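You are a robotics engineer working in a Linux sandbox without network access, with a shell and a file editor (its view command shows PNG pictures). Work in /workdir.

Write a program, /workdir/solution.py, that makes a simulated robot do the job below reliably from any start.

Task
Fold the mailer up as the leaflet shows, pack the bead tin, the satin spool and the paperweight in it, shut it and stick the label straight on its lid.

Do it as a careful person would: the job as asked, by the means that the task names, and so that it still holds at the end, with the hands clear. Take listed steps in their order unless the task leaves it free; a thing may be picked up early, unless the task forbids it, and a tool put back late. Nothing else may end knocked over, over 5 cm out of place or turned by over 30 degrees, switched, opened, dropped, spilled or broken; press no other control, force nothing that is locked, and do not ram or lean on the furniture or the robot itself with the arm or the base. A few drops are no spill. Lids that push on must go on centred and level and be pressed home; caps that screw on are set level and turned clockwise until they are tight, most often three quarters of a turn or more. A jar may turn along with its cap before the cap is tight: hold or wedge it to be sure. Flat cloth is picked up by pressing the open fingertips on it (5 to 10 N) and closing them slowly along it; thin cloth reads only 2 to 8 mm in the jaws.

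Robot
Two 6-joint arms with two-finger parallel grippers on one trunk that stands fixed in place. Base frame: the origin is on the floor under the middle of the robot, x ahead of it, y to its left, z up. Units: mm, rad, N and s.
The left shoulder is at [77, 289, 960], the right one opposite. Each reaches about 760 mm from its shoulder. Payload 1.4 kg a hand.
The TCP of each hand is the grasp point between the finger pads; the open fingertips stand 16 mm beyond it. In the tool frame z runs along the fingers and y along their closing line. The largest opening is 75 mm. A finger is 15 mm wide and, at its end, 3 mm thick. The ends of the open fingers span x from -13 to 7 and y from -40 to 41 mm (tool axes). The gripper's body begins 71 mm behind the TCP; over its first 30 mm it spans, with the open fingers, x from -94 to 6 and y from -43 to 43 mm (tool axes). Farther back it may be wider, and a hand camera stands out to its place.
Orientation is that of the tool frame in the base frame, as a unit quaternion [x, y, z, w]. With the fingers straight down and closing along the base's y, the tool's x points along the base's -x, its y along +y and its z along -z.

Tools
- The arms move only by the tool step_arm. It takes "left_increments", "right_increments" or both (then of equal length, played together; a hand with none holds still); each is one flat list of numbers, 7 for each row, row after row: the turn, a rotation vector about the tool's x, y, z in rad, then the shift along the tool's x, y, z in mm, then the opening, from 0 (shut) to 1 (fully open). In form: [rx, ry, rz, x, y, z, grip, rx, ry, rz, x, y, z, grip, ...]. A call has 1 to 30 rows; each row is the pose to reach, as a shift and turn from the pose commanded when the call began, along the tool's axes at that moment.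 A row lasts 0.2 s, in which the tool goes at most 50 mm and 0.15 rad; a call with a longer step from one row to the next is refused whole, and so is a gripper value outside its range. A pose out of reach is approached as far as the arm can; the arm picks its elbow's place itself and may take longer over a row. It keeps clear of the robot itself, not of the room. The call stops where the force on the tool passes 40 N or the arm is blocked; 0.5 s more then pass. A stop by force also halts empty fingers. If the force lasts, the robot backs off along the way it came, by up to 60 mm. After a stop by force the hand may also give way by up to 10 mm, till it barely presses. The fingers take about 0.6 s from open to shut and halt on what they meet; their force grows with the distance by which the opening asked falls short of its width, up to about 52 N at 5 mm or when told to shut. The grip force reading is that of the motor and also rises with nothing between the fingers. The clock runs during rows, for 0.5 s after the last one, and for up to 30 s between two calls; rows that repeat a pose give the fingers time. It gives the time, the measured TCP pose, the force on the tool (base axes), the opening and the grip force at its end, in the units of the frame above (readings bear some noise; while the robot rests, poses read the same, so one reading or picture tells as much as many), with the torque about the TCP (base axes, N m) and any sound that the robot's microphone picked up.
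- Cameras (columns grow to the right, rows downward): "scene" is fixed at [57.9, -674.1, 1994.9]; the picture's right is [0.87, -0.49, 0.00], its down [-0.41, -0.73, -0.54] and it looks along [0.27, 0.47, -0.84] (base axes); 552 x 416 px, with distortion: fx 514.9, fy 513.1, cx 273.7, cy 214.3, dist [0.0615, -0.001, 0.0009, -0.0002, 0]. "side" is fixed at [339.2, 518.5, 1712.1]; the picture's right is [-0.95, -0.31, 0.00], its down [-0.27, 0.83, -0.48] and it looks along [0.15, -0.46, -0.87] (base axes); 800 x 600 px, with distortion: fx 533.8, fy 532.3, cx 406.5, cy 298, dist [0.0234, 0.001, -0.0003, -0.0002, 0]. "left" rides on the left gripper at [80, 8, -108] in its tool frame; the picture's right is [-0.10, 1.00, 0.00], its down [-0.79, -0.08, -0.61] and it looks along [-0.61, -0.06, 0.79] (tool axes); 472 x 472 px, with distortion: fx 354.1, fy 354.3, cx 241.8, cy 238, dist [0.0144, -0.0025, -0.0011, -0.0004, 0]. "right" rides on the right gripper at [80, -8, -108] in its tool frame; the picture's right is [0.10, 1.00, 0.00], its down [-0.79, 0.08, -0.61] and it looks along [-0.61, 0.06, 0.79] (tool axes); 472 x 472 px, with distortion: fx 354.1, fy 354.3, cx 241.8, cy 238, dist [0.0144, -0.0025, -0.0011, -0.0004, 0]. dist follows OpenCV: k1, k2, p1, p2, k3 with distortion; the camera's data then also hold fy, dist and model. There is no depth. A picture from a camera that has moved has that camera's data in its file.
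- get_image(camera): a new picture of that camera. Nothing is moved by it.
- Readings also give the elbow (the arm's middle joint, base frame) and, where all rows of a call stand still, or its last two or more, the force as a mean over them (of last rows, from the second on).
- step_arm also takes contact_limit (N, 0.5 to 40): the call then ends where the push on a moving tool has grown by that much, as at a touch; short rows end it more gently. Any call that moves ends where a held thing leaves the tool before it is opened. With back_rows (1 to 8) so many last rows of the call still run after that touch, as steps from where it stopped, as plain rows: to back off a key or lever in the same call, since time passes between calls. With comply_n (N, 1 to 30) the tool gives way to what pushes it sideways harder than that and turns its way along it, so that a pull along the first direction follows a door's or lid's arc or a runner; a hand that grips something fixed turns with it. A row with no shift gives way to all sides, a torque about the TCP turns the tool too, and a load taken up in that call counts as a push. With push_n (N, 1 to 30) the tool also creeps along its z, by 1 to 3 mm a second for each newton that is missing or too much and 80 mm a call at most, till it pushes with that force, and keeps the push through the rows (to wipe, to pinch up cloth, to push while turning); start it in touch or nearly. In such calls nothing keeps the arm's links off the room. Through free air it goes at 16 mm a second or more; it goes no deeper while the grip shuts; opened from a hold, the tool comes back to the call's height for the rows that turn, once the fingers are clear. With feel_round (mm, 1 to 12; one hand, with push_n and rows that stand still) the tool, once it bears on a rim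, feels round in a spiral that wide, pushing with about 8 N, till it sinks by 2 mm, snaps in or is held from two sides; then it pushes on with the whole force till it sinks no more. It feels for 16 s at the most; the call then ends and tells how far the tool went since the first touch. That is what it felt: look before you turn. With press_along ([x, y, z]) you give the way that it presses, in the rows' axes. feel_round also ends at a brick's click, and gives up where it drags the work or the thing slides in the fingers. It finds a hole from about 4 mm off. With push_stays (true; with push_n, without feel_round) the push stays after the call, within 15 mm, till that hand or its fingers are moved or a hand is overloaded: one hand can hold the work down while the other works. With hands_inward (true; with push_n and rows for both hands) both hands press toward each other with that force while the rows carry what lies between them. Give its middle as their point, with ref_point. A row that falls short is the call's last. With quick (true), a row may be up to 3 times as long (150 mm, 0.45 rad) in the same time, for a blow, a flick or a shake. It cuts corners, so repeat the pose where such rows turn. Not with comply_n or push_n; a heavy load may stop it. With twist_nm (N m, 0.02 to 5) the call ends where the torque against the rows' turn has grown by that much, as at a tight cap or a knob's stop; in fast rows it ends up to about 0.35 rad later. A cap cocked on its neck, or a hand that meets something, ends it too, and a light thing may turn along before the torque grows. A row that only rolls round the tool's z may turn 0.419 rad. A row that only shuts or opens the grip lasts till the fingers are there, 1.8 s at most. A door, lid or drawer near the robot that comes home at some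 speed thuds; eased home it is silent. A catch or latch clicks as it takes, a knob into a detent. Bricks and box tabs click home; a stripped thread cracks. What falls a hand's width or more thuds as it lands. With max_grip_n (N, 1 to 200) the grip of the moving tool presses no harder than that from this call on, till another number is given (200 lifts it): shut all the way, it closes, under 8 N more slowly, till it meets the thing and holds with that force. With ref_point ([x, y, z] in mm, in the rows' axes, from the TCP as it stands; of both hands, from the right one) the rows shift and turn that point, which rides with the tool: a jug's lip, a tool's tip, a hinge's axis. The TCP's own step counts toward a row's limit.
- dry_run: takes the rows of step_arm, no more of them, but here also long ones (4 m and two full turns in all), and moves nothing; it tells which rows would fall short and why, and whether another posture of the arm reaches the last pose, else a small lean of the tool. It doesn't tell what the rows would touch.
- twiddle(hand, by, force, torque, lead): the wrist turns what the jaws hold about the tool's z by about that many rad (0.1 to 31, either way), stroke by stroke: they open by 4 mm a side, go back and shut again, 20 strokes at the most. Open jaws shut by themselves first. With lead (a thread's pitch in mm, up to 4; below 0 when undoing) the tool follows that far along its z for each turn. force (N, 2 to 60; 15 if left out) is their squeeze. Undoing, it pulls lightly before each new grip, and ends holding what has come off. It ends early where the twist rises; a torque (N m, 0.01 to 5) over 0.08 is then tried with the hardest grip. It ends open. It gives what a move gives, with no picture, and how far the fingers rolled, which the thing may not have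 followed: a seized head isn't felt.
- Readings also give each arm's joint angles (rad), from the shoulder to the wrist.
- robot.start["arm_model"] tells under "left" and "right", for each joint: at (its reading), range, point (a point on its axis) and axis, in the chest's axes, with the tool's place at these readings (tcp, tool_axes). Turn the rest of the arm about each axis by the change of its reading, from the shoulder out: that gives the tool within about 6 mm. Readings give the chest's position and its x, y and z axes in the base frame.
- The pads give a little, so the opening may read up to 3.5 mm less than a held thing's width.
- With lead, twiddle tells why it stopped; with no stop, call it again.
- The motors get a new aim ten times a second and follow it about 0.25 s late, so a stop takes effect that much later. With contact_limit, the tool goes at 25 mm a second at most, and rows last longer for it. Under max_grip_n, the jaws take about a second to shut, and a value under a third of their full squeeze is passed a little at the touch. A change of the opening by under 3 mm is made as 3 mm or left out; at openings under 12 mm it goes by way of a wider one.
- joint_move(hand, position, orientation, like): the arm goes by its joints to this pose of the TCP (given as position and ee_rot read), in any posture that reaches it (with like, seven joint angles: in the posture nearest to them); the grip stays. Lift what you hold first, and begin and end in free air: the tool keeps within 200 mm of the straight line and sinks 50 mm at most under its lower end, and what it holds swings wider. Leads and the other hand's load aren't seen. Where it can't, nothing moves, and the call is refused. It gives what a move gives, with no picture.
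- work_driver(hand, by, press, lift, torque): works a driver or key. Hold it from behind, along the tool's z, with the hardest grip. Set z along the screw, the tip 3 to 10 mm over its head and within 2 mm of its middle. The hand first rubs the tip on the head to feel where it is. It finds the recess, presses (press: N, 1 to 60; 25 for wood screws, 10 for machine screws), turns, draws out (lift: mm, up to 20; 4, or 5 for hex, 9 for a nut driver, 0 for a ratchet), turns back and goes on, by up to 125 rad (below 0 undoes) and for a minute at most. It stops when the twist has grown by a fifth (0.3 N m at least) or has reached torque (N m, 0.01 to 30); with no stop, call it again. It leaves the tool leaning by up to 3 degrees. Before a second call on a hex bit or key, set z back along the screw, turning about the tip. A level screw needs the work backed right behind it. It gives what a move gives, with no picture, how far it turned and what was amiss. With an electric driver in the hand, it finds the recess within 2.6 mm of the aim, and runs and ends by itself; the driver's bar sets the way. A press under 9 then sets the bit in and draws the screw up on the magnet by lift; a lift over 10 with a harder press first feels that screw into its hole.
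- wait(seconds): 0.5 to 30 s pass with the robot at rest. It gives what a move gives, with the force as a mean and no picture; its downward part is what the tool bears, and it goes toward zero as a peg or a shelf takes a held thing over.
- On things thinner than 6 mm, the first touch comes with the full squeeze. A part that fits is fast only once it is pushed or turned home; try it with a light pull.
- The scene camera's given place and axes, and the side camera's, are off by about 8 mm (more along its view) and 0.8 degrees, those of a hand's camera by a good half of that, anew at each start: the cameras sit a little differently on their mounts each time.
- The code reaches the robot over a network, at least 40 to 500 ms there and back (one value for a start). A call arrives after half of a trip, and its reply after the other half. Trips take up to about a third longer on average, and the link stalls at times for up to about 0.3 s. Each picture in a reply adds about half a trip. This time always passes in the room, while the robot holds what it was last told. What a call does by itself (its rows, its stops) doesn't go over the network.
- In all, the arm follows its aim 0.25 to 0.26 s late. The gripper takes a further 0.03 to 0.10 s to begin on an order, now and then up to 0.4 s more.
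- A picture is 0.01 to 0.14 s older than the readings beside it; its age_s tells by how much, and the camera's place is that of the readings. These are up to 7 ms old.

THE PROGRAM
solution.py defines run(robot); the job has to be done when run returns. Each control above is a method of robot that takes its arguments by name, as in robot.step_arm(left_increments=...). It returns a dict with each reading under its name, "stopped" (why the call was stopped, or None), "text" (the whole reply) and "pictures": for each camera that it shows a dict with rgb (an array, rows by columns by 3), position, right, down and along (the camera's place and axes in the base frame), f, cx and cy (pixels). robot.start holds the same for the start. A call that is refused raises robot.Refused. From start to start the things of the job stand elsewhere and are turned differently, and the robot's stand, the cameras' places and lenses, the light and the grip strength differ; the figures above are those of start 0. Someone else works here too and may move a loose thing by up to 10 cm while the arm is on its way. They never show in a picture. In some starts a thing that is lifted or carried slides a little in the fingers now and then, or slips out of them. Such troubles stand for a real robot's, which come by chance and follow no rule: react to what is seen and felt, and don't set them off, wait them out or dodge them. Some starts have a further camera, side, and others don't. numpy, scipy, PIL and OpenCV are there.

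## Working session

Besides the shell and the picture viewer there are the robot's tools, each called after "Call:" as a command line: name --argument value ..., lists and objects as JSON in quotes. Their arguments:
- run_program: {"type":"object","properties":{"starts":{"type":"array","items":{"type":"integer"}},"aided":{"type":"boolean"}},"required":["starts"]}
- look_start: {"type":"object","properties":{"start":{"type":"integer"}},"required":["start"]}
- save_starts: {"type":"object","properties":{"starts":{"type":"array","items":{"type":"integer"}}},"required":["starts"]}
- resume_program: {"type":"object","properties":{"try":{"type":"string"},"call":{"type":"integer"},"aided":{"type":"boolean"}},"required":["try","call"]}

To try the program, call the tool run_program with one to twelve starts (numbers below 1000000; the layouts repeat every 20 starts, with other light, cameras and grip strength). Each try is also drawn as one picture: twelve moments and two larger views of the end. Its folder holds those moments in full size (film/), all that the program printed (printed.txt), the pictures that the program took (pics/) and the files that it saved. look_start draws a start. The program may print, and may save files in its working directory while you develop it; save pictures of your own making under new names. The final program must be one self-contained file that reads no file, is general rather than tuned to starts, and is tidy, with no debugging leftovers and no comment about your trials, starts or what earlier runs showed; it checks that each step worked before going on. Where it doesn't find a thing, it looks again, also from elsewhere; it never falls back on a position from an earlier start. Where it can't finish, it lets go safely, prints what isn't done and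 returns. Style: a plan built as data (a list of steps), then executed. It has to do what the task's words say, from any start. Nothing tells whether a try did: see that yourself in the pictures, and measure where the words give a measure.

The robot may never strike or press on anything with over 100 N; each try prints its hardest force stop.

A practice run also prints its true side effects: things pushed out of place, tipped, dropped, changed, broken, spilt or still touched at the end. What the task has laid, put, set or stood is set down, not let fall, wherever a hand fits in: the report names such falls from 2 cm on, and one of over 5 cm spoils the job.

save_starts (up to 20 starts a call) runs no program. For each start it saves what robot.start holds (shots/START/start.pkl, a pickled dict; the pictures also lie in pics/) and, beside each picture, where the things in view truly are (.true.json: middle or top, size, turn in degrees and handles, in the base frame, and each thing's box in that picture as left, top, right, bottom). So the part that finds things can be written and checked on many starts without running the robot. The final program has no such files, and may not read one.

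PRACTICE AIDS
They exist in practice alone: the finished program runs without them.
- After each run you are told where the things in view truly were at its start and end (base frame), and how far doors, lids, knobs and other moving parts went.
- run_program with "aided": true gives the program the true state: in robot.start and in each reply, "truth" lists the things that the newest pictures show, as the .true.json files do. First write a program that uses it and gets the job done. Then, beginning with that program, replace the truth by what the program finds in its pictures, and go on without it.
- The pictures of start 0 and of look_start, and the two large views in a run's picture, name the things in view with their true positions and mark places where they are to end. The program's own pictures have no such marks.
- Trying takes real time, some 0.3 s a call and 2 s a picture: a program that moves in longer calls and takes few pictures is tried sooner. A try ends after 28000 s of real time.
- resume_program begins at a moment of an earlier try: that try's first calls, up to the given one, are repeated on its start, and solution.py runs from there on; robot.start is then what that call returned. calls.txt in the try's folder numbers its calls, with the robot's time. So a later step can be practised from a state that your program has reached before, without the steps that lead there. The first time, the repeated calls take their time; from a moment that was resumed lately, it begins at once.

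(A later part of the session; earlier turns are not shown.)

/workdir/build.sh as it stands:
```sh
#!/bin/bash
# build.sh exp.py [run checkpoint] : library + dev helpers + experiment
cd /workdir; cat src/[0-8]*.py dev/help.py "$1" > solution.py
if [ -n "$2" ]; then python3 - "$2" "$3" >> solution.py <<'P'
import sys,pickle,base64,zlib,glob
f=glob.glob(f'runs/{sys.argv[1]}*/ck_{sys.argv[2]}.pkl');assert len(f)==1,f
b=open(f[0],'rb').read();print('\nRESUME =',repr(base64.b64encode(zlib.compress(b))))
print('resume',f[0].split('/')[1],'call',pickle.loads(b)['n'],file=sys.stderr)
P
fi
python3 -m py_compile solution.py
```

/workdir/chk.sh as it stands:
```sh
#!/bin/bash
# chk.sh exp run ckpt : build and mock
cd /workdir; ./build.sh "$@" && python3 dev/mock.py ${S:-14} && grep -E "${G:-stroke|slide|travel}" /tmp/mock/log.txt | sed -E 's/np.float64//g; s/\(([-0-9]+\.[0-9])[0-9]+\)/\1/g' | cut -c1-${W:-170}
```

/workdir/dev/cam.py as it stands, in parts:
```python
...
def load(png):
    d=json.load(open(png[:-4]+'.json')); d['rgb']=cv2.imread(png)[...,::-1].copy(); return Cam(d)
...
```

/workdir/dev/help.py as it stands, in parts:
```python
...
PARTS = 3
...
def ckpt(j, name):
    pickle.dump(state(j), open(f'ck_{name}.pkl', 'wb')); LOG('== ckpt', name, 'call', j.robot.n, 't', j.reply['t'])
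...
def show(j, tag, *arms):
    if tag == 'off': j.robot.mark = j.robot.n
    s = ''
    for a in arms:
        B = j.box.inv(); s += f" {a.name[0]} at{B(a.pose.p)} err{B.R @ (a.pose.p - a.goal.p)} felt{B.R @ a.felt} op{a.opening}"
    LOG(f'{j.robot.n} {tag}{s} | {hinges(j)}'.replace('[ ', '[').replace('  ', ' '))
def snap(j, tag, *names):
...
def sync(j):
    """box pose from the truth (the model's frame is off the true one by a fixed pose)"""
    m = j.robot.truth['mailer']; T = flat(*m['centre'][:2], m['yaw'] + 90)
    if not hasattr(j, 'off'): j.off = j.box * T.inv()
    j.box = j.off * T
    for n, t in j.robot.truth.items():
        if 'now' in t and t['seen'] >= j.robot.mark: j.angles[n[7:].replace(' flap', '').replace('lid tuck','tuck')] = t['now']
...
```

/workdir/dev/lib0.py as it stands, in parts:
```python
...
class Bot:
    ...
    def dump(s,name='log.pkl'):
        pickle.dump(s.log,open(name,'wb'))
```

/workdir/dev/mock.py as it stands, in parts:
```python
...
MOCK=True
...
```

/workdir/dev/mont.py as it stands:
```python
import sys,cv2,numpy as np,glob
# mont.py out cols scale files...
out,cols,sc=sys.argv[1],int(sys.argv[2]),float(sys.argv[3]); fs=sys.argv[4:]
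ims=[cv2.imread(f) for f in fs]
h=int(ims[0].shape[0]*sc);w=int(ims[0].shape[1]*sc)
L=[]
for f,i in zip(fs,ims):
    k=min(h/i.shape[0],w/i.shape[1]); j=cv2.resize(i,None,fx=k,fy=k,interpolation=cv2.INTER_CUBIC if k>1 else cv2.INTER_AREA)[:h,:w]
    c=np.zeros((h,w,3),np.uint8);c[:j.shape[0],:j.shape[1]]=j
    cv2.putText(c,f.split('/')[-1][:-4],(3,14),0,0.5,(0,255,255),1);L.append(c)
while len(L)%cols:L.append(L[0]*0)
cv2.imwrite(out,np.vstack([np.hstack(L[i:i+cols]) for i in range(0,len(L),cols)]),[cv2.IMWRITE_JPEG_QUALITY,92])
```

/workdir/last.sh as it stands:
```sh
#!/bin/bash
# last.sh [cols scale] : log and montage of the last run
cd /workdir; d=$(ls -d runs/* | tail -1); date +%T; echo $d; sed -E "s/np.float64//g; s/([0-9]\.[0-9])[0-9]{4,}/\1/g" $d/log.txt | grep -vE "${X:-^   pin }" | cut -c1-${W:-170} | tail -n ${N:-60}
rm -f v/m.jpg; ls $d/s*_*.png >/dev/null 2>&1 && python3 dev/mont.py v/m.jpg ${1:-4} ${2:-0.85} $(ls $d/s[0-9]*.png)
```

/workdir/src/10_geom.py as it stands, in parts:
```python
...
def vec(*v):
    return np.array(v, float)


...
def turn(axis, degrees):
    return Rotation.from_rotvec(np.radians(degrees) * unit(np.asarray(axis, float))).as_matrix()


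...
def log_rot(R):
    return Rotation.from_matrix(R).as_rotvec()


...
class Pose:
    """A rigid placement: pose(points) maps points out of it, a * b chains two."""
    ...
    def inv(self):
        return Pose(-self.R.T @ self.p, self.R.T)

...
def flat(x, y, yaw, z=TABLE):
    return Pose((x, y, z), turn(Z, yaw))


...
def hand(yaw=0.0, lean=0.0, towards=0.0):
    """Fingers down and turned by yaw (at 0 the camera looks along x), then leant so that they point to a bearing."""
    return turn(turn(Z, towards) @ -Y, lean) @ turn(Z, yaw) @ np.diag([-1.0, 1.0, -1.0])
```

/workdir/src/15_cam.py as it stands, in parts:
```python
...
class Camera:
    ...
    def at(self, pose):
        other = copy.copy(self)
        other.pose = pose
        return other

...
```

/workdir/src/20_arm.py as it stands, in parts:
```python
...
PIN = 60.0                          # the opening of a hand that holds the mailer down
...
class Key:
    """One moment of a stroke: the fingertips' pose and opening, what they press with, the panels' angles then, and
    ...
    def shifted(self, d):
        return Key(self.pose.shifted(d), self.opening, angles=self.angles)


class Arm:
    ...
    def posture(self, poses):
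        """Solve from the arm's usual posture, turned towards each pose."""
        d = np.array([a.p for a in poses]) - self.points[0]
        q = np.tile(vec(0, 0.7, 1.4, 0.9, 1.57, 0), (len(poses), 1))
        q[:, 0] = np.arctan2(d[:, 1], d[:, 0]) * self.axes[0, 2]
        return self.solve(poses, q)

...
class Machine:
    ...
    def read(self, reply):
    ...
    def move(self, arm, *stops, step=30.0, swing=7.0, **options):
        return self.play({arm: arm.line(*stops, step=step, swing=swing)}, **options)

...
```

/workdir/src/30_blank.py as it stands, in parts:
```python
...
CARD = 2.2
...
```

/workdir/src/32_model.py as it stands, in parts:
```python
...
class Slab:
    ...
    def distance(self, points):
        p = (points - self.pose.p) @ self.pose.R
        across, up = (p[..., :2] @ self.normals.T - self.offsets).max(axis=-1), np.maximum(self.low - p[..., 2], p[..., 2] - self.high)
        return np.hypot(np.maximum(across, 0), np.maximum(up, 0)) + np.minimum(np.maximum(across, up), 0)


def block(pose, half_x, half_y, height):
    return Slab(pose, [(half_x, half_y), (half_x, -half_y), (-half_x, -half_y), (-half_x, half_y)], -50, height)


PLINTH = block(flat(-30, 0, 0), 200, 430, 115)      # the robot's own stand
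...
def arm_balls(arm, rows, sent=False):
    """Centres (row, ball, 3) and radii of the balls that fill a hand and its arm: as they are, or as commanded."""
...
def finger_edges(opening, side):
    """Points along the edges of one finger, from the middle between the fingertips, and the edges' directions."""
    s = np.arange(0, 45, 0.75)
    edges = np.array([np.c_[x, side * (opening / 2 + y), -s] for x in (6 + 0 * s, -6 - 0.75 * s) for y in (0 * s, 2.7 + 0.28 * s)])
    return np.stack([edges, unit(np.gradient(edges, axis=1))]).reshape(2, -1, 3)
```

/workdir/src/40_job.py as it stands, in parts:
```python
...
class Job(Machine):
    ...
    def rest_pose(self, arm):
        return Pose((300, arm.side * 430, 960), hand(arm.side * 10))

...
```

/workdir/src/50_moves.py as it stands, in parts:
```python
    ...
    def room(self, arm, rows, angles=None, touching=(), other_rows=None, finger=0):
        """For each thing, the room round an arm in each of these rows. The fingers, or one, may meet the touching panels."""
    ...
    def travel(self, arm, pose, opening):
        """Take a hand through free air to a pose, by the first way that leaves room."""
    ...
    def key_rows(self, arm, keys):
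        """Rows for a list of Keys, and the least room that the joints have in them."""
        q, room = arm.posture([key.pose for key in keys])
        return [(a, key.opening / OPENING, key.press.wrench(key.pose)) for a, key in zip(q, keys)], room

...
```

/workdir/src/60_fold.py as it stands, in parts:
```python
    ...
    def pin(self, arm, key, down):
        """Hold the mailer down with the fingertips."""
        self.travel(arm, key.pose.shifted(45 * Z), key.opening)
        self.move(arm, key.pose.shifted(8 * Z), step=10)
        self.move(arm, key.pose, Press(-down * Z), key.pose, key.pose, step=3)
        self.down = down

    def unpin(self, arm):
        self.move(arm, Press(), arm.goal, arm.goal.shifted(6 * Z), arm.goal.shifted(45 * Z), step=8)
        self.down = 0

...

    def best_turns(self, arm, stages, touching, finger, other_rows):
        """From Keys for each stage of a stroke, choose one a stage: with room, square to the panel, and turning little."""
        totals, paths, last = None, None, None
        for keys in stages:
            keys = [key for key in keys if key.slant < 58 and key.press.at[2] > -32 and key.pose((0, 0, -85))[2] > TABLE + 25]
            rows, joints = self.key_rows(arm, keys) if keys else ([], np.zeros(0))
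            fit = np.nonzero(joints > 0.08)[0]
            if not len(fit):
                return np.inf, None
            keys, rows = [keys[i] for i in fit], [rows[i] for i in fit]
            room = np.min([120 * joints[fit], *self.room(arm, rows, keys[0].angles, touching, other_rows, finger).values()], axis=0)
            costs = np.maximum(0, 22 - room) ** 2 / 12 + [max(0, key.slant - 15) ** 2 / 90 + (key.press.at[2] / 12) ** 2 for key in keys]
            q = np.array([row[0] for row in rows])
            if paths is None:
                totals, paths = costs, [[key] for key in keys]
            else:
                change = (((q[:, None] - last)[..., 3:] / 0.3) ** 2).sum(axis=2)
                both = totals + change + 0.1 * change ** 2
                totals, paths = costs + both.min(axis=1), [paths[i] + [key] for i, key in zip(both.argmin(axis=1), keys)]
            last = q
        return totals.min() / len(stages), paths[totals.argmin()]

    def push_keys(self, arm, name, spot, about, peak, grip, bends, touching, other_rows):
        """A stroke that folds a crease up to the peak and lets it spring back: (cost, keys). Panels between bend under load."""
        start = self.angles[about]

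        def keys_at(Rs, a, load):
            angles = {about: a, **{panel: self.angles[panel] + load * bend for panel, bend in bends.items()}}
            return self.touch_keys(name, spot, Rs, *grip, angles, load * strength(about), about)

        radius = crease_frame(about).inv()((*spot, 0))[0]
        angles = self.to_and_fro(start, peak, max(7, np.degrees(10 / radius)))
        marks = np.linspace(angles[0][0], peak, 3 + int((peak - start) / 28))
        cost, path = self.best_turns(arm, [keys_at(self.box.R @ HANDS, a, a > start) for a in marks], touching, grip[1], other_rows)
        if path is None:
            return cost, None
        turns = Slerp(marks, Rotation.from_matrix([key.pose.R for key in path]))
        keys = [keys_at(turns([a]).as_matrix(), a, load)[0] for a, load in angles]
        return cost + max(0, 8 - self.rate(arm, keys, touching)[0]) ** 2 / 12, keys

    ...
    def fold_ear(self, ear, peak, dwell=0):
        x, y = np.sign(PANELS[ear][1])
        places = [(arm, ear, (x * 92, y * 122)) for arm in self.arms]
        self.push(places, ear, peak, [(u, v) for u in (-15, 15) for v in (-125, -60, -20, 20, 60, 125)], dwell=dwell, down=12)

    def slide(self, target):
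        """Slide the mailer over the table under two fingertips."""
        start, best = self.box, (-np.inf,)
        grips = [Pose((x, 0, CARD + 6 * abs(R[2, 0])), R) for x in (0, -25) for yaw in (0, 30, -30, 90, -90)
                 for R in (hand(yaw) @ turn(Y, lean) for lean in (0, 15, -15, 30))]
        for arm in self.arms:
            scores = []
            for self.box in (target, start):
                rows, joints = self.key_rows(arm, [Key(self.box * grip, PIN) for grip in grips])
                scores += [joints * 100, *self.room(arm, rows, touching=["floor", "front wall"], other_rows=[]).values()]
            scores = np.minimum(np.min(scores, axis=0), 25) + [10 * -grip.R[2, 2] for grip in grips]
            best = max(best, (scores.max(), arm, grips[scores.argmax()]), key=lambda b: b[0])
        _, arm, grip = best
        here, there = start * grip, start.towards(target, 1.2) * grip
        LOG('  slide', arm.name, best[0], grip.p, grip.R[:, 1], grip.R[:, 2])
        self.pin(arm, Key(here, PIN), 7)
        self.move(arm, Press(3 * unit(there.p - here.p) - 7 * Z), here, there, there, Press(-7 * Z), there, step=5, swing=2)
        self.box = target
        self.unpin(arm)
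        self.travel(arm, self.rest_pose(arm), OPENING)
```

Call:
resume_program --try "048_start14" --call 128 --aided true

```text
start 14: the program ran to its end; ended at 470 s after 32 calls; force stops 0; side effects: none; picture: runs/049_start14/film.png
truly, at the start (base frame, mm): mailer middle [356.0, 108.0, 741.0], turned -88.0 degrees; bead tin middle [399.0, -214.0, 758.0], turned -74.0 degrees; mailer inside top [360.0, 108.0, 743.0], turned -88.0 degrees; satin spool middle [312.0, -230.0, 758.0], turned -74.0 degrees; paperweight middle [482.0, -185.0, 758.0], turned -68.0 degrees; label middle [371.0, 424.0, 815.0], turned -107.0 degrees; mailer left outer wall middle [352.0, 228.0, 741.0], turned to -0.0 degrees (shut 90.0, open 0.0); mailer left wall top middle [350.0, 263.0, 741.0], turned to 0.0 degrees (shut 90.0, open 0.0); mailer left front ear middle [268.0, 213.0, 741.0], turned to -0.0 degrees (shut 90.0, open 0.0); mailer left back ear middle [436.0, 220.0, 741.0], turned to 0.0 degrees (shut 90.0, open 0.0); mailer front wall middle [271.0, 105.0, 741.0], turned to 0.0 degrees (shut 90.0, open 0.0); mailer left inner wall middle [349.0, 297.0, 741.0], turned to 0.0 degrees (shut 90.0, open 0.0); mailer back wall middle [442.0, 111.0, 741.0], turned to -0.0 degrees (shut 90.0, open 0.0); mailer left lid wing middle [522.0, 215.0, 741.0], turned to 0.0 degrees (shut 90.0, open 0.0); mailer lid middle [526.0, 115.0, 741.0], turned to -0.0 degrees (shut 90.0, open 0.0); mailer right outer wall middle [361.0, -12.0, 741.0], turned to -0.0 degrees (shut 90.0, open 0.0)
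truly, at the end (base frame, mm): mailer middle [405.0, 95.0, 742.0], turned -79.0 degrees; bead tin middle [400.0, -215.0, 758.0], turned -74.0 degrees; mailer inside top [409.0, 96.0, 743.0], turned -79.0 degrees; satin spool middle [312.0, -230.0, 758.0], turned -74.0 degrees; paperweight middle [484.0, -185.0, 758.0], turned -68.0 degrees; label middle [371.0, 424.0, 815.0], turned -107.0 degrees; label feeder middle [408.0, 412.0, 777.0], turned -107.0 degrees; mailer left inner wall middle [371.0, 281.0, 743.0], turned to 1.0 degrees (shut 90.0, open 0.0); mailer left lid wing middle [447.0, 205.0, 856.0], turned to 0.0 degrees (shut 90.0, open 0.0); mailer left wall top middle [377.0, 248.0, 742.0], turned to 1.0 degrees (shut 90.0, open 0.0); mailer left front ear middle [327.0, 191.0, 771.0], turned to -8.0 degrees (shut 90.0, open 0.0); mailer left back ear middle [442.0, 213.0, 771.0], turned to 0.7 degrees (shut 90.0, open 0.0); mailer left outer wall middle [383.0, 213.0, 741.0], turned to -0.0 degrees (shut 90.0, open 0.0); order picking board middle [398.0, -209.0, 744.0], turned -74.0 degrees; mailer tuck flap middle [462.0, 106.0, 936.0], turned to 1.4 degrees (shut 90.0, open 0.0); mailer lid middle [465.0, 106.0, 856.0], turned to 9.8 degrees (shut 90.0, open 0.0)
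truly, parts that move: mailer left outer wall turns from 90 (shut) to 0 (open) degrees: -0 at the start, -0.1 to 2 on the way, -0 at the end; mailer left wall top turns from 90 (shut) to 0 (open) degrees: 0 at the start, 0 to 1 on the way, 1 at the end; mailer left front ear turns from 90 (shut) to 0 (open) degrees: -0 at the start, -33.1 to 56.6 on the way, -8 at the end; mailer left back ear turns from 90 (shut) to 0 (open) degrees: 0 at the start, 0 to 18.3 on the way, 0.7 at the end; mailer front wall turns from 90 (shut) to 0 (open) degrees: 0 at the start, 0 to 145.1 on the way, 86.4 at the end; mailer left inner wall turns from 90 (shut) to 0 (open) degrees: 0 at the start, 0 to 1.1 on the way, 1 at the end; mailer back wall turns from 90 (shut) to 0 (open) degrees: -0 at the start, -0 to 82.4 on the way, 82 at the end; mailer left lid wing turns from 90 (shut) to 0 (open) degrees: 0 at the start, 0 to 0 on the way, 0 at the end
```

```bash
cd /workdir && N=100 X='^   pin |stroke|push|^[0-9]+ pin' W=170 ./last.sh
```

```text
01:53:14
runs/049_start14
134 {'back wall': 65, 'lid': 4} l at[140.  54. 173.4] err[-2. -2. -3.6] felt[-0.1 -0.2 0.3] op0.0 | M407,96,743 8 t1 lid=2.3
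135 {'back wall': 86, 'lid': 6} l at[60.3 56.1 193.3] err[-1.9 0.1 -3.9] felt[-2.2 0.8 0.2] op0.0 | M407,96,743 8 t1 lid=5.0
136 {'back wall': 107, 'lid': 6} l at[-12.2 56.7 182.4] err[-1.1 0.7 -3.7] felt[-1.1 0.1 -0.1] op0.0 | M403,96,743 9 t1 Row=1.1 lid=7.0
137 {'back wall': 129, 'lid': 6} l at[-76.2 57.8 145.3] err[-1.  1.8 -3.2] felt[-0.9 -0.1 -0.6] op0.0 | M403,96,744 9 t1 Rbe=-1.1 lid=8.6
138 {'back wall': 150, 'lid': 6} l at[-116.3  56.9  89.1] err[4.  0.9 -1.5] felt[-1.1 0.6 0.2] op0.0 | M402,95,742 9 t0 Lfe=7.4 Row=-0.0 Rbe=-5.8 tuckflap=1.5 lid=21.5
141 off | M401,95,742 9 t0 Rbe=-1.4 lid=9.9
145 snap b | M401,95,742 9 t0 Liw=1.1 Lwt=1.0
== ckpt back call 145 t 396.4
150 {'ront wall': 59} r at[-74.3 -31.1 55.9] err[0.3 0.4 0.7] felt[1.6 0.4 -0.2] op23.9 | M405,96,743 10 t1 Low=0.9 fw=56.0
151 {'ront wall': 82} r at[-51.5 -30.  67.5] err[3.4 1.5 4.6] felt[2.6 -0.3 1.3] op24.2 | M405,96,745 10 t2 Lfe=6.0 Low=2.0 fw=83.7
152 {'ront wall': 105} r at[-31.3 -34.6 62.9] err[3. -3.1 0.4] felt[3.1 0. 0.3] op23.9 | M405,96,741 10 t0 Lfe=-14.8 Low=-0.1 fw=105.3
153 {'ront wall': 127} r at[-12.4 -33.5 54.4] err[2.8 -2.  0.2] felt[3.1 0.3 -2.4] op23.9 | M405,96,741 10 t0 Lfe=-27.7 fw=127.9
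154 {'ront wall': 150} r at[-2.3 -32.7 45.1] err[-1.6 -1.2 5.3] felt[5.6 1.4 -6.7] op23.7 | M405,96,741 10 t0 Lfe=-32.3 fw=142.0 Rfe=-8.3
156 off | M405,96,741 10 t0 Lfe=-8.0 fw=86.4
160 snap f | M405,95,742 11 t0 
== ckpt front call 160 t 469.9
```

View /workdir/v/m.jpg

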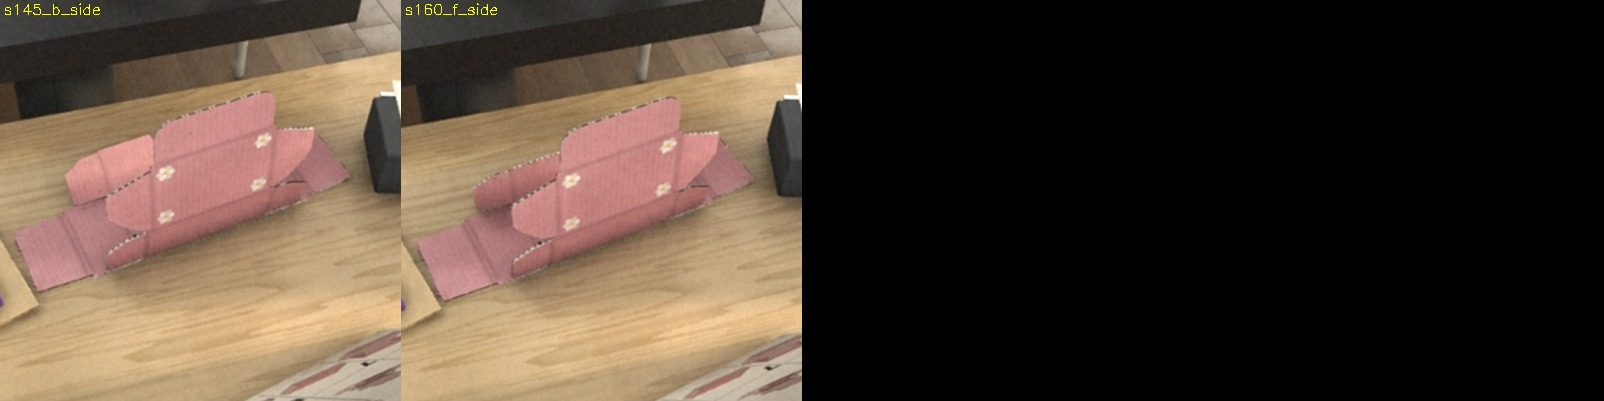

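```bash
cd /workdir && python3 - <<'P'
import json,glob
for f in glob.glob('shots/14/pics/*side*.true.json')[:1]:
    d=json.load(open(f)); d=d if isinstance(d,list) else d.get('things',d)
    for t in d:
        if 'mailer' not in t['name']: print({k:v for k,v in t.items() if k!='box'})
import pickle; print(pickle.load(open('dev/layouts.pkl','rb'))[14])
P
```

```text
{'name': 'bead tin', 'centre': [399.0, -214.0, 758.0], 'size': [48.0, 48.0, 18.0], 'yaw': -74.0, 'tilt': 0, 'foot_top_z': [749.0, 767.0]}
{'name': 'satin spool', 'centre': [312.0, -230.0, 758.0], 'size': [50.0, 50.0, 18.0], 'yaw': -74.0, 'tilt': 0, 'foot_top_z': [749.0, 767.0]}
{'name': 'paperweight', 'centre': [482.0, -185.0, 758.0], 'size': [48.0, 48.0, 18.0], 'yaw': -68.0, 'tilt': 0, 'foot_top_z': [749.0, 767.0]}
{'name': 'label', 'centre': [371.0, 424.0, 815.0], 'size': [60.0, 90.0, 0.0], 'yaw': -107.0, 'tilt': 0, 'foot_top_z': [814.0, 816.0]}
{'box': (np.float64(356.0), np.float64(108.0), np.float64(1.9999999999979998)), 'feeder': (np.float64(408.29588548256174), np.float64(412.5975035158243), np.float64(-16.999999999983004)), 'board': (np.float64(397.62181322091635), np.float64(-209.19369152030802), np.float64(15.999999999983995)), 'items': [[399.0, -214.0, 758.0], [312.0, -230.0, 758.0], [482.0, -185.0, 758.0]]}
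```

```bash
cd /workdir && python3 - <<'P'
import pickle
Ls=pickle.load(open('dev/layouts.pkl','rb')); Ls=[Ls[i] for i in range(20)]
t=[([round(float(v)) for v in l['feeder']],[round(float(v)) for v in l['board']]) for l in Ls]
open('dev/help.py','a').write(f'''LAYOUTS = {t}
def true_things(j, n):
    f, b = LAYOUTS[n % 20]; off = getattr(j, 'off', Pose())
    j.things = dict(feeder=block(off * flat(*f), 62, 62, 76), board=block(off * flat(*b), 130, 60, 28))
''')
print(t[14])
P
cat > dev/e4.py <<'P'
def experiment(j):
    global PARTS; PARTS=2
    true_things(j,14); j.angles.update({'back wall':82,'right back ear':-1.4,'right front ear':-2})
    for ear in ('right front ear','right back ear','left front ear','left back ear'):
        j.fold_ear(ear,152); sync(j); ckpt(j,ear.replace(' ',''))
    snap(j,'e','side','scene')
P
G='push|travel' W=250 ./chk.sh dev/e4.py 049 front
```

```text
([408, 413, -17], [398, -209, 16])
mock t 141 ok
  push right front ear 152 [(0.7), (1.5)] 2.8719074344263693 ('right front ear', (0, 0), 10.7) ('right', (15.3, 'front wall'), 'slant', [15, 11, 9, 16, 2, 17, 14])
  push right back ear 152 [(46.2), (4.6)] 6.2178489432541735 ('right back ear', (0, 0), 10.3) ('right', (14.6, 'right front ear'), 'slant', [4, 2, 2, 2, 2, 2, 2])
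  push left front ear 152 [(1.6), (3.1)] 3.341504878092335 ('left front ear', (0, 0), 10.1) ('left', (15.3, 'front wall'), 'slant', [15, 12, 9, 16, 2, 17, 14])
  push left back ear 152 [(7.3), inf] 8.550052275278999 ('left back ear', (0, 0), 11.0) ('left', (7.6, 'feeder'), 'slant', [26, 14, 2, 2, 2, 2, 2])resume 049_start14 call 160
```

Call:
resume_program --try "049_start14" --call 160 --aided true

```text
start 14: the program ran to its end; ended at 636 s after 42 calls; force stops 0; side effects: none; picture: runs/050_start14/film.png
truly, at the start (base frame, mm): mailer middle [356.0, 108.0, 741.0], turned -88.0 degrees; bead tin middle [399.0, -214.0, 758.0], turned -74.0 degrees; mailer inside top [360.0, 108.0, 743.0], turned -88.0 degrees; satin spool middle [312.0, -230.0, 758.0], turned -74.0 degrees; paperweight middle [482.0, -185.0, 758.0], turned -68.0 degrees; label middle [371.0, 424.0, 815.0], turned -107.0 degrees; mailer left outer wall middle [352.0, 228.0, 741.0], turned to -0.0 degrees (shut 90.0, open 0.0); mailer left wall top middle [350.0, 263.0, 741.0], turned to 0.0 degrees (shut 90.0, open 0.0); mailer left front ear middle [268.0, 213.0, 741.0], turned to -0.0 degrees (shut 90.0, open 0.0); mailer left back ear middle [436.0, 220.0, 741.0], turned to 0.0 degrees (shut 90.0, open 0.0); mailer front wall middle [271.0, 105.0, 741.0], turned to 0.0 degrees (shut 90.0, open 0.0); mailer left inner wall middle [349.0, 297.0, 741.0], turned to 0.0 degrees (shut 90.0, open 0.0); mailer back wall middle [442.0, 111.0, 741.0], turned to -0.0 degrees (shut 90.0, open 0.0); mailer left lid wing middle [522.0, 215.0, 741.0], turned to 0.0 degrees (shut 90.0, open 0.0); mailer lid middle [526.0, 115.0, 741.0], turned to -0.0 degrees (shut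 90.0, open 0.0); mailer right outer wall middle [361.0, -12.0, 741.0], turned to -0.0 degrees (shut 90.0, open 0.0)
truly, at the end (base frame, mm): mailer middle [428.0, 101.0, 741.0], turned -87.0 degrees; bead tin middle [400.0, -215.0, 758.0], turned -74.0 degrees; satin spool middle [312.0, -230.0, 758.0], turned -74.0 degrees; paperweight middle [484.0, -185.0, 758.0], turned -68.0 degrees; label middle [371.0, 424.0, 815.0], turned -107.0 degrees; label feeder middle [408.0, 412.0, 777.0], turned -107.0 degrees; mailer left inner wall middle [419.0, 290.0, 743.0], turned to 1.0 degrees (shut 90.0, open 0.0); mailer left front ear middle [371.0, 207.0, 772.0], turned to 8.6 degrees (shut 90.0, open 0.0); mailer left wall top middle [421.0, 256.0, 742.0], turned to 1.0 degrees (shut 90.0, open 0.0); mailer left lid wing middle [505.0, 195.0, 854.0], turned to 55.4 degrees (shut 90.0, open 0.0); order picking board middle [398.0, -209.0, 744.0], turned -74.0 degrees; mailer left outer wall middle [422.0, 221.0, 742.0], turned to 0.0 degrees (shut 90.0, open 0.0); mailer left back ear middle [474.0, 202.0, 777.0], turned to 55.5 degrees (shut 90.0, open 0.0); mailer front wall middle [372.0, 98.0, 773.0], turned to 86.4 degrees (shut 90.0, open 0.0); mailer tuck flap middle [551.0, 107.0, 924.0], turned to 1.2 degrees (shut 90.0, open 0.0); mailer lid middle [527.0, 106.0, 847.0], turned to 9.2 degrees (shut 90.0, open 0.0)
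truly, parts that move: mailer left outer wall turns from 90 (shut) to 0 (open) degrees: -0 at the start, -2.6 to 2.9 on the way, 0 at the end; mailer left wall top turns from 90 (shut) to 0 (open) degrees: 0 at the start, 0 to 5.6 on the way, 1 at the end; mailer left front ear turns from 90 (shut) to 0 (open) degrees: -0 at the start, -33.1 to 36.9 on the way, 8.6 at the end; mailer left back ear turns from 90 (shut) to 0 (open) degrees: 0 at the start, 0 to 141.7 on the way, 55.5 at the end; mailer front wall turns from 90 (shut) to 0 (open) degrees: 0 at the start, 0 to 145.1 on the way, 86.4 at the end; mailer left inner wall turns from 90 (shut) to 0 (open) degrees: 0 at the start, 0 to 1.2 on the way, 1 at the end; mailer back wall turns from 90 (shut) to 0 (open) degrees: -0 at the start, -0 to 82.4 on the way, 62.8 at the end; mailer left lid wing turns from 90 (shut) to 0 (open) degrees: 0 at the start, 0 to 55.4 on the way, 55.4 at the end
```

```bash
cd /workdir && N=100 X='^   pin |stroke|push|^[0-9]+ pin' W=170 ./last.sh 2 1
```

```text
01:59:21
runs/050_start14
165 {'front ear': 73} r at[-33.1 -105.5  39.9] err[-9.9 -2.3 -1.2] felt[3.5 4.1 -3. ] op0.0 | M405,95,744 11 t2 Lfe=-17.1 Low=1.6 Rfe=11.8 Row=-5.9 Rwt=2.8 Riw=1.5 Rbe=-1
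166 {'front ear': 152} r at[-54.5 -47.2 39.8] err[-19.3  6.6 -0.6] felt[0.3 0.4 -0.4] op0.0 | M406,95,741 11 t0 Lfe=-8.1 Low=-0.1 fw=103.3 Rfe=1.1 Row=-0.0 Rwt=1.3
167 off | M408,95,741 11 t0 Lfe=-13.3 Rfe=2.3
== ckpt rightfrontear call 170 t 514.5
175 {' back ear': 68} r at[ 38.4 -107.6  49.5] err[9.5 -2.2 5.6] felt[-2.5 1.9 -0.4] op0.0 | M413,95,744 13 t2 Low=1.7 Rfe=0.2 Row=-5.4 Rbe=24.4 Rlidwg=1.1
176 {' back ear': 152} r at[79.9 -78.9 84. ] err[41.2 -24.8 41.7] felt[-6.3 3.2 -0.6] op0.0 | M415,97,759 14 t8 Lwt=5.6 Lbe=2.4 Low=2.9 lid=17.6 bw=79.1 Row=-1.5 Rlidwg=-
177 off | M411,94,743 13 t1 Lwt=1.8 Lbe=1.3 Low=0.7 Row=-2.8 Rbe=30.2 Rlidwg=-24.8
== ckpt rightbackear call 180 t 554.6
185 {'front ear': 70} l at[-35. 108.8 36.9] err[-11.2  4.6 -4.1] felt[2.7 -3.6 -0.9] op0.0 | M412,94,743 13 t1 Lfe=36.9 Low=-2.6
186 {'front ear': 152} l at[-51.9 62.  31.1] err[-23.3  4.7 -9.7] felt[0.8 -1.6 -2. ] op0.0 | M415,94,742 12 t0 Lfe=11.7 Low=-0.2 fw=101.4
187 off | M419,97,742 10 t0 Lfe=10.1 fw=103.3
== ckpt leftfrontear call 190 t 594.2
195 {' back ear': 69} l at[33.3 114.7 44.6] err[4.8 11.9 0.1] felt[1. -5. -2.7] op0.0 | M428,101,746 3 t3 Lfe=8.6 Lbe=45.4 Row=2.7 Rbe=19.7
196 {' back ear': 152} l at[47.8 53. 48.1] err[7.8 -0.8 5.7] felt[0.3 -0.4 0.4] op0.0 | M428,101,742 3 t0 Llidwg=55.4 Lbe=141.7 lid=9.4 bw=61.8 Row=-0.0
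197 off | M428,101,741 3 t0 Lbe=62.2
== ckpt leftbackear call 200 t 635.4
202 snap e | M428,101,741 3 t0 Lbe=55.5 tuckflap=1.2
```

View /workdir/v/m.jpg

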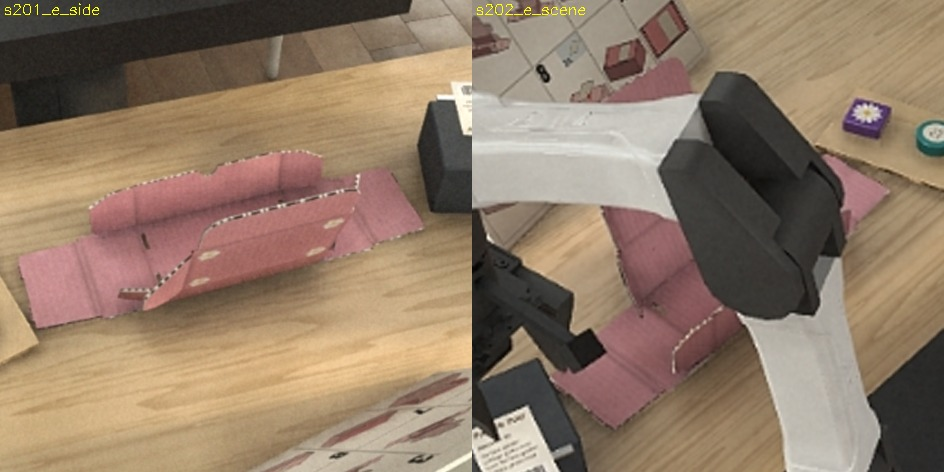

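```bash
cd /workdir && python3 - <<'P'
s=open('src/60_fold.py').read()
s=s.replace("def best_turns(self, arm, stages, touching, finger, other_rows):","def best_turns(self, arm, stages, touching, finger, other_rows, depth):")
s=s.replace("key.press.at[2] > -32 and","key.press.at[2] > -depth and")
s=s.replace("touching, grip[1], other_rows)","touching, grip[1], other_rows, 9 if \"ear\" in name else 32)")
s=s.replace("(x * 92, y * 122))","(x * 63, y * 127))")
open('src/60_fold.py','w').write(s)
s=open('src/32_model.py').read()
s=s.replace("s = np.arange(0, 45, 0.75)","s = np.r_[np.arange(0, 30, 0.75), np.arange(30, 68, 2)]")
open('src/32_model.py','w').write(s)
P
cat > dev/e4.py <<'P'
def experiment(j):
    global PARTS; PARTS=3
    true_things(j,14); j.angles.update({'back wall':82,'right back ear':-1.4,'right front ear':-2})
    for ear in ('left front ear','left back ear','right front ear','right back ear'):
        j.fold_ear(ear,152); sync(j); ckpt(j,ear.replace(' ',''))
        if j.angles[ear]<60: break
    snap(j,'e','side')
P
G='push|travel' W=250 ./chk.sh dev/e4.py 049 front
```

```text
EXC
mock t 109 Traceback (most recent call last):
  File "solution.py", line 1165, in run
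  File "solution.py", line 1193, in experiment
  File "solution.py", line 1059, in fold_ear
  File "solution.py", line 942, in push
Failed: there is no room to fold the right back ear


  push left front ear 152 [(3.1), inf] 4.758640159529019 ('left front ear', (0, 0), 10.2) ('left', (11.0, 'front wall'), 'slant', [1, 2, 2, 2, 2, 2, 2])
  push left back ear 152 [(15.8), inf] 17.186967947419895 ('left back ear', (0, 0), 10.6) ('left', (4.2, 'left lid wing'), 'slant', [2, 2, 1, 1, 2, 1, 1])
  push right front ear 152 [(37.5), (3.0)] 3.9736389659226683 ('right front ear', (0, 0), 11.5) ('right', (11.0, 'front wall'), 'slant', [1, 2, 2, 2, 2, 2, 2])
  push right back ear 152 [inf, inf] inf () False
  File "solution.py", line 942, in pushresume 049_start14 call 160
```

```bash
cd /workdir && sed -i "s/^    for ear in/    slide_to(j,360,90,0); ckpt(j,'near')\n    for ear in/" dev/e4.py && G='push|travel|slide' W=250 ./chk.sh dev/e4.py 049 front
```

```text
EXC
mock t 0 Traceback (most recent call last):
  File "solution.py", line 1165, in run
  File "solution.py", line 1192, in experiment
  File "solution.py", line 1181, in slide_to
  File "solution.py", line 1076, in slide
  File "solution.py", line 847, in pin
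  File "solution.py", line 757, in travel
Failed: the right hand cannot reach [370.  92. 787.]


  slide right 4.402602156676943 [-25.    0.    2.2] [-1.  0.  0.] [ 0.  0. -1.]
  File "solution.py", line 1181, in slide_to
  File "solution.py", line 1076, in slide
  File "solution.py", line 757, in travelresume 049_start14 call 160
```

```bash
cd /workdir && python3 - <<'P'
s=open('src/60_fold.py').read()
a=s.index("        grips = [Pose((x, 0, CARD"); b=s.index("        _, arm, grip = best")
s=s[:a]+'''        grips = [Pose((x, y, CARD + 6 * abs(R[2, 0])), R) for x in (15, 0, -15) for y in (-40, 0, 40) for yaw in range(-120, 121, 15)
                 for R in (hand(yaw) @ turn(Y, lean) for lean in (0, 15, -15, 30))]
        for arm in self.arms:
            scores = []
            for self.box in (target, start):
                rows, joints = self.key_rows(arm, [Key(self.box * grip, PIN).shifted(up * Z) for up in (0, 45) for grip in grips])
                scores += [joints * 100, *self.room(arm, rows, touching=["floor"], other_rows=[]).values()]
            scores = np.minimum(np.reshape(scores, (-1, len(grips))).min(axis=0), 20) - [10 * grip.R[2, 2] + 0.05 * np.linalg.norm(grip.p) for grip in grips]
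            best = max(best, (scores.max(), arm, grips[scores.argmax()]), key=lambda b: b[0])
'''+s[b:]
open('src/60_fold.py','w').write(s)
P
G='push|travel|slide' W=250 ./chk.sh dev/e4.py 049 front
```

```text
mock t 170 ok
  slide left 7.68535184581355 [  0.  -40.    2.2] [ 1.  -0.3  0. ] [ 0.  0. -1.]
  push left front ear 152 [(3.7), inf] 12.383780118587847 ('left front ear', (0, 0), 2.8) ('left', (11.0, 'front wall'), 'slant', [25, 5, 2, 2, 2, 2, 2])
  push left back ear 152 [(13.8), inf] 22.684116746525476 ('left back ear', (0, 0), 2.7) ('left', (4.2, 'left lid wing'), 'slant', [2, 2, 2, 1, 2, 1, 2])
  push right front ear 152 [(4.3), (4.4)] 5.163958593702333 ('right front ear', (0, 0), 12.1) ('right', (11.0, 'front wall'), 'slant', [2, 1, 2, 2, 2, 2, 2])
  push right back ear 152 [inf, (14.0)] 14.964779661181442 ('right back ear', (0, 0), 11.6) ('right', (5.5, 'right outer wall'), 'slant', [2, 2, 2, 1, 2, 1, 2])resume 049_start14 call 160
```

Call:
resume_program --try "049_start14" --call 160 --aided true

```text
start 14: the program ran to its end; ended at 512 s after 11 calls; force stops 0; side effects: order box is still touched; picture: runs/051_start14/film.png
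truly, at the start (base frame, mm): mailer middle [356.0, 108.0, 741.0], turned -88.0 degrees; bead tin middle [399.0, -214.0, 758.0], turned -74.0 degrees; mailer inside top [360.0, 108.0, 743.0], turned -88.0 degrees; satin spool middle [312.0, -230.0, 758.0], turned -74.0 degrees; paperweight middle [482.0, -185.0, 758.0], turned -68.0 degrees; label middle [371.0, 424.0, 815.0], turned -107.0 degrees; mailer left outer wall middle [352.0, 228.0, 741.0], turned to -0.0 degrees (shut 90.0, open 0.0); mailer left wall top middle [350.0, 263.0, 741.0], turned to 0.0 degrees (shut 90.0, open 0.0); mailer left front ear middle [268.0, 213.0, 741.0], turned to -0.0 degrees (shut 90.0, open 0.0); mailer left back ear middle [436.0, 220.0, 741.0], turned to 0.0 degrees (shut 90.0, open 0.0); mailer front wall middle [271.0, 105.0, 741.0], turned to 0.0 degrees (shut 90.0, open 0.0); mailer left inner wall middle [349.0, 297.0, 741.0], turned to 0.0 degrees (shut 90.0, open 0.0); mailer back wall middle [442.0, 111.0, 741.0], turned to -0.0 degrees (shut 90.0, open 0.0); mailer left lid wing middle [522.0, 215.0, 741.0], turned to 0.0 degrees (shut 90.0, open 0.0); mailer lid middle [526.0, 115.0, 741.0], turned to -0.0 degrees (shut 90.0, open 0.0); mailer right outer wall middle [361.0, -12.0, 741.0], turned to -0.0 degrees (shut 90.0, open 0.0)
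truly, at the end (base frame, mm): mailer middle [359.0, 89.0, 741.0], turned -91.0 degrees; bead tin middle [400.0, -215.0, 758.0], turned -74.0 degrees; mailer inside top [363.0, 89.0, 743.0], turned -91.0 degrees; satin spool middle [312.0, -230.0, 758.0], turned -74.0 degrees; paperweight middle [484.0, -185.0, 758.0], turned -68.0 degrees; label middle [371.0, 424.0, 815.0], turned -107.0 degrees; mailer front wall middle [295.0, 90.0, 771.0], turned to 72.2 degrees (shut 90.0, open 0.0); mailer back wall middle [420.0, 88.0, 772.0], turned to 77.0 degrees (shut 90.0, open 0.0); mailer right front ear middle [291.0, -19.0, 769.0], turned to -7.9 degrees (shut 90.0, open 0.0); mailer right outer wall middle [357.0, -31.0, 742.0], turned to 0.0 degrees (shut 90.0, open 0.0); mailer right back ear middle [419.0, -20.0, 771.0], turned to -1.3 degrees (shut 90.0, open 0.0); mailer lid middle [430.0, 88.0, 855.0], turned to 9.0 degrees (shut 90.0, open 0.0); mailer right wall top middle [357.0, -66.0, 742.0], turned to -0.1 degrees (shut 90.0, open 0.0); mailer left wall top middle [361.0, 244.0, 742.0], turned to 0.6 degrees (shut 90.0, open 0.0); mailer left outer wall middle [360.0, 209.0, 742.0], turned to 0.1 degrees (shut 90.0, open 0.0); mailer left inner wall middle [361.0, 278.0, 743.0], turned to 0.7 degrees (shut 90.0, open 0.0)
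truly, parts that move: mailer left outer wall turns from 90 (shut) to 0 (open) degrees: -0 at the start, -0 to 0.1 on the way, 0.1 at the end; mailer left wall top turns from 90 (shut) to 0 (open) degrees: 0 at the start, 0 to 1 on the way, 0.6 at the end; mailer left front ear turns from 90 (shut) to 0 (open) degrees: -0 at the start, -8 to -0 on the way, -7.8 at the end; mailer left back ear turns from 90 (shut) to 0 (open) degrees: 0 at the start, 0 to 0.7 on the way, 0.7 at the end; mailer front wall turns from 90 (shut) to 0 (open) degrees: 0 at the start, 0 to 86.4 on the way, 72.2 at the end; mailer left inner wall turns from 90 (shut) to 0 (open) degrees: 0 at the start, 0 to 1 on the way, 0.7 at the end; mailer back wall turns from 90 (shut) to 0 (open) degrees: -0 at the start, -0 to 82 on the way, 77 at the end; mailer left lid wing turns from 90 (shut) to 0 (open) degrees: 0 at the start, 0 to 0 on the way, 0 at the end
EXC
```

```bash
cd /workdir && N=100 X='^   pin |stroke|push|^[0-9]+ pin' W=170 ./last.sh 1 1
```

```text
02:03:11
runs/051_start14
  slide left 7.6 [  0.  -40.    2.2] [ 1.  -0.3  0. ] [ 0.  0. -1.]
== ckpt near call 167 t 495.2
   call 171 ["left hand out of reach, approached as far as the arm can: row 19 (row 19: the arm would meet the robot's body; short by 5.0 mm and 0.017 rad)"] None
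, line 1059, in fold_ear
    ~~~~~~~~~^^^^^^^^^^^^^^^^^^^^^^^^^^^^^^^^^^^^^^^^^^^^^^^^^^^^^^^^^^^^^^^^^^^^^^^^^^^^^^^^^^^^^^^^^^^^^^^^^^^^^^^^^^^^^
    self.perform(*best[1:4], down, dwell)
    ~~~~~~~~~~~~^^^^^^^^^^^^^^^^^^^^^^^^^
  File "solution.py", line 976, in perform
    first = self.enter(arm, keys)
  File "solution.py", line 963, in enter
    self.travel(arm, keys[0].pose, keys[0].opening)
    ~~~~~~~~~~~^^^^^^^^^^^^^^^^^^^^^^^^^^^^^^^^^^^^
  File "solution.py", line 766, in travel
    self.play({arm: best[2]})
    ~~~~~~~~~^^^^^^^^^^^^^^^^
  File "solution.py", line 386, in play
    raise Failed(f"the arm stopped short: {self.reply['stopped'] or 'out of reach'}")
<run_path>.Failed: the arm stopped short: out of reach
```

```bash
cd /workdir && cat > dev/e7.py <<'P'
import re
def experiment(j):
    L,R=j.arms; out=[]; z=np.zeros(6)
    # crease law, backwards
    j.pin(L,Key(j.box*Pose((0,150,CARD),hand(0)),PIN),14)
    Rr=hand(-90,0)
    def P(x,z=48): return j.box*Pose((x,-40,z),turn(Y,25)@hand(0))
    j.travel(R,P(-30,120),0); j.move(R,P(-40),step=10)
    for x in (-54,-58,-62,-67,-74,-85):
        j.move(R,P(x),P(x),step=3); show(j,f'x{x}',R); j.move(R,P(-42),P(-42),step=5); show(j,'back')
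    j.move(R,P(-30,120)); j.travel(R,j.rest_pose(R),75); j.unpin(L); j.travel(L,j.rest_pose(L),75)
    rng=np.random.default_rng(1)
    for a in j.arms: a.errors[:]=0
    while len(out)<(3 if MOCK else 300):
        a=j.arms[len(out)%2]; o=rng.choice([0,.8])
        H=hand(rng.uniform(-110,110),rng.uniform(0,60),rng.uniform(-130,130)); p=vec(0,a.side*rng.uniform(-150,330),rng.uniform(745,860))
        PL=[Pose(p+X*t,H) for t in np.arange(480,120,-4)]; q,r=a.posture(PL)
        c,rad=arm_balls(a,[(x,o,z) for x in q]); g=(PLINTH.distance(c)-rad).min(1)
        e=np.argmax((g<-15)|(r<.05)); s=max(0,e-28)
        if e<10 or r[s:e].min()<.05: continue
        def row(P):
            S=a.sent.inv()*P.shifted(-16*P.R[:,2]); return [float(v) for v in (*log_rot(S.R),*S.p,o)]
        if MOCK: out.append(0); continue
        try: t=j.robot.r.dry_run(**{a.name+'_increments':sum([row(P) for P in [PL[s]]+PL[s:e]],[])})['text']
        except Exception as x: t='ERR'+str(x)
        out.append((a.name,q[s:e],o,g[s:e],t))
    pickle.dump(out,open('body.pkl','wb'))
P
./chk.sh dev/e7.py 049 front
```

```text
EXC
mock t 7 Traceback (most recent call last):
  File "solution.py", line 1165, in run
  File "solution.py", line 1196, in experiment
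  File "solution.py", line 757, in travel
Failed: the right hand cannot reach [373.  52. 860.]


  File "solution.py", line 757, in travelresume 049_start14 call 160
```

Call:
resume_program --try "049_start14" --call 160 --aided true

```text
start 14: the program ran to its end; ended at 477 s after 3 calls; force stops 0; side effects: order box left side is still touched; order box left inner is still touched; order box left dust is still touched; picture: runs/052_start14/film.png
truly, at the start (base frame, mm): mailer middle [356.0, 108.0, 741.0], turned -88.0 degrees; bead tin middle [399.0, -214.0, 758.0], turned -74.0 degrees; mailer inside top [360.0, 108.0, 743.0], turned -88.0 degrees; satin spool middle [312.0, -230.0, 758.0], turned -74.0 degrees; paperweight middle [482.0, -185.0, 758.0], turned -68.0 degrees; label middle [371.0, 424.0, 815.0], turned -107.0 degrees; mailer left outer wall middle [352.0, 228.0, 741.0], turned to -0.0 degrees (shut 90.0, open 0.0); mailer left wall top middle [350.0, 263.0, 741.0], turned to 0.0 degrees (shut 90.0, open 0.0); mailer left front ear middle [268.0, 213.0, 741.0], turned to -0.0 degrees (shut 90.0, open 0.0); mailer left back ear middle [436.0, 220.0, 741.0], turned to 0.0 degrees (shut 90.0, open 0.0); mailer front wall middle [271.0, 105.0, 741.0], turned to 0.0 degrees (shut 90.0, open 0.0); mailer left inner wall middle [349.0, 297.0, 741.0], turned to 0.0 degrees (shut 90.0, open 0.0); mailer back wall middle [442.0, 111.0, 741.0], turned to -0.0 degrees (shut 90.0, open 0.0); mailer left lid wing middle [522.0, 215.0, 741.0], turned to 0.0 degrees (shut 90.0, open 0.0); mailer lid middle [526.0, 115.0, 741.0], turned to -0.0 degrees (shut 90.0, open 0.0); mailer right outer wall middle [361.0, -12.0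, 741.0], turned to -0.0 degrees (shut 90.0, open 0.0)
truly, at the end (base frame, mm): mailer middle [399.0, 88.0, 741.0], turned -80.0 degrees; bead tin middle [400.0, -215.0, 758.0], turned -74.0 degrees; satin spool middle [312.0, -230.0, 758.0], turned -74.0 degrees; paperweight middle [484.0, -185.0, 758.0], turned -68.0 degrees; label middle [371.0, 424.0, 815.0], turned -107.0 degrees; mailer left wall top middle [372.0, 240.0, 741.0], turned to -0.1 degrees (shut 90.0, open 0.0); mailer left inner wall middle [366.0, 274.0, 741.0], turned to 0.1 degrees (shut 90.0, open 0.0); mailer left outer wall middle [378.0, 206.0, 741.0], turned to -0.0 degrees (shut 90.0, open 0.0); mailer left front ear middle [321.0, 184.0, 771.0], turned to -7.9 degrees (shut 90.0, open 0.0); mailer left back ear middle [449.0, 207.0, 767.0], turned to 0.7 degrees (shut 90.0, open 0.0); mailer left lid wing middle [493.0, 206.0, 841.0], turned to -1.7 degrees (shut 90.0, open 0.0); mailer front wall middle [344.0, 78.0, 773.0], turned to 86.1 degrees (shut 90.0, open 0.0); mailer back wall middle [470.0, 100.0, 768.0], turned to 55.7 degrees (shut 90.0, open 0.0); label feeder middle [408.0, 412.0, 777.0], turned -107.0 degrees; mailer lid middle [510.0, 108.0, 841.0], turned to 8.5 degrees (shut 90.0, open 0.0); mailer tuck flap middle [543.0, 114.0, 913.0], turned to 1.3 degrees (shut 90.0, open 0.0)
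truly, parts that move: mailer left outer wall turns from 90 (shut) to 0 (open) degrees: -0 at the start, -0 to 1 on the way, -0 at the end; mailer left wall top turns from 90 (shut) to 0 (open) degrees: 0 at the start, -0.2 to 1 on the way, -0.1 at the end; mailer left front ear turns from 90 (shut) to 0 (open) degrees: -0 at the start, -8 to -0 on the way, -7.9 at the end; mailer left back ear turns from 90 (shut) to 0 (open) degrees: 0 at the start, 0 to 0.7 on the way, 0.7 at the end; mailer front wall turns from 90 (shut) to 0 (open) degrees: 0 at the start, 0 to 86.4 on the way, 86.1 at the end; mailer left inner wall turns from 90 (shut) to 0 (open) degrees: 0 at the start, 0 to 1 on the way, 0.1 at the end; mailer back wall turns from 90 (shut) to 0 (open) degrees: -0 at the start, -0 to 68.5 on the way, 55.7 at the end; mailer left lid wing turns from 90 (shut) to 0 (open) degrees: 0 at the start, -1.7 to 0 on the way, -1.7 at the end
EXC
```

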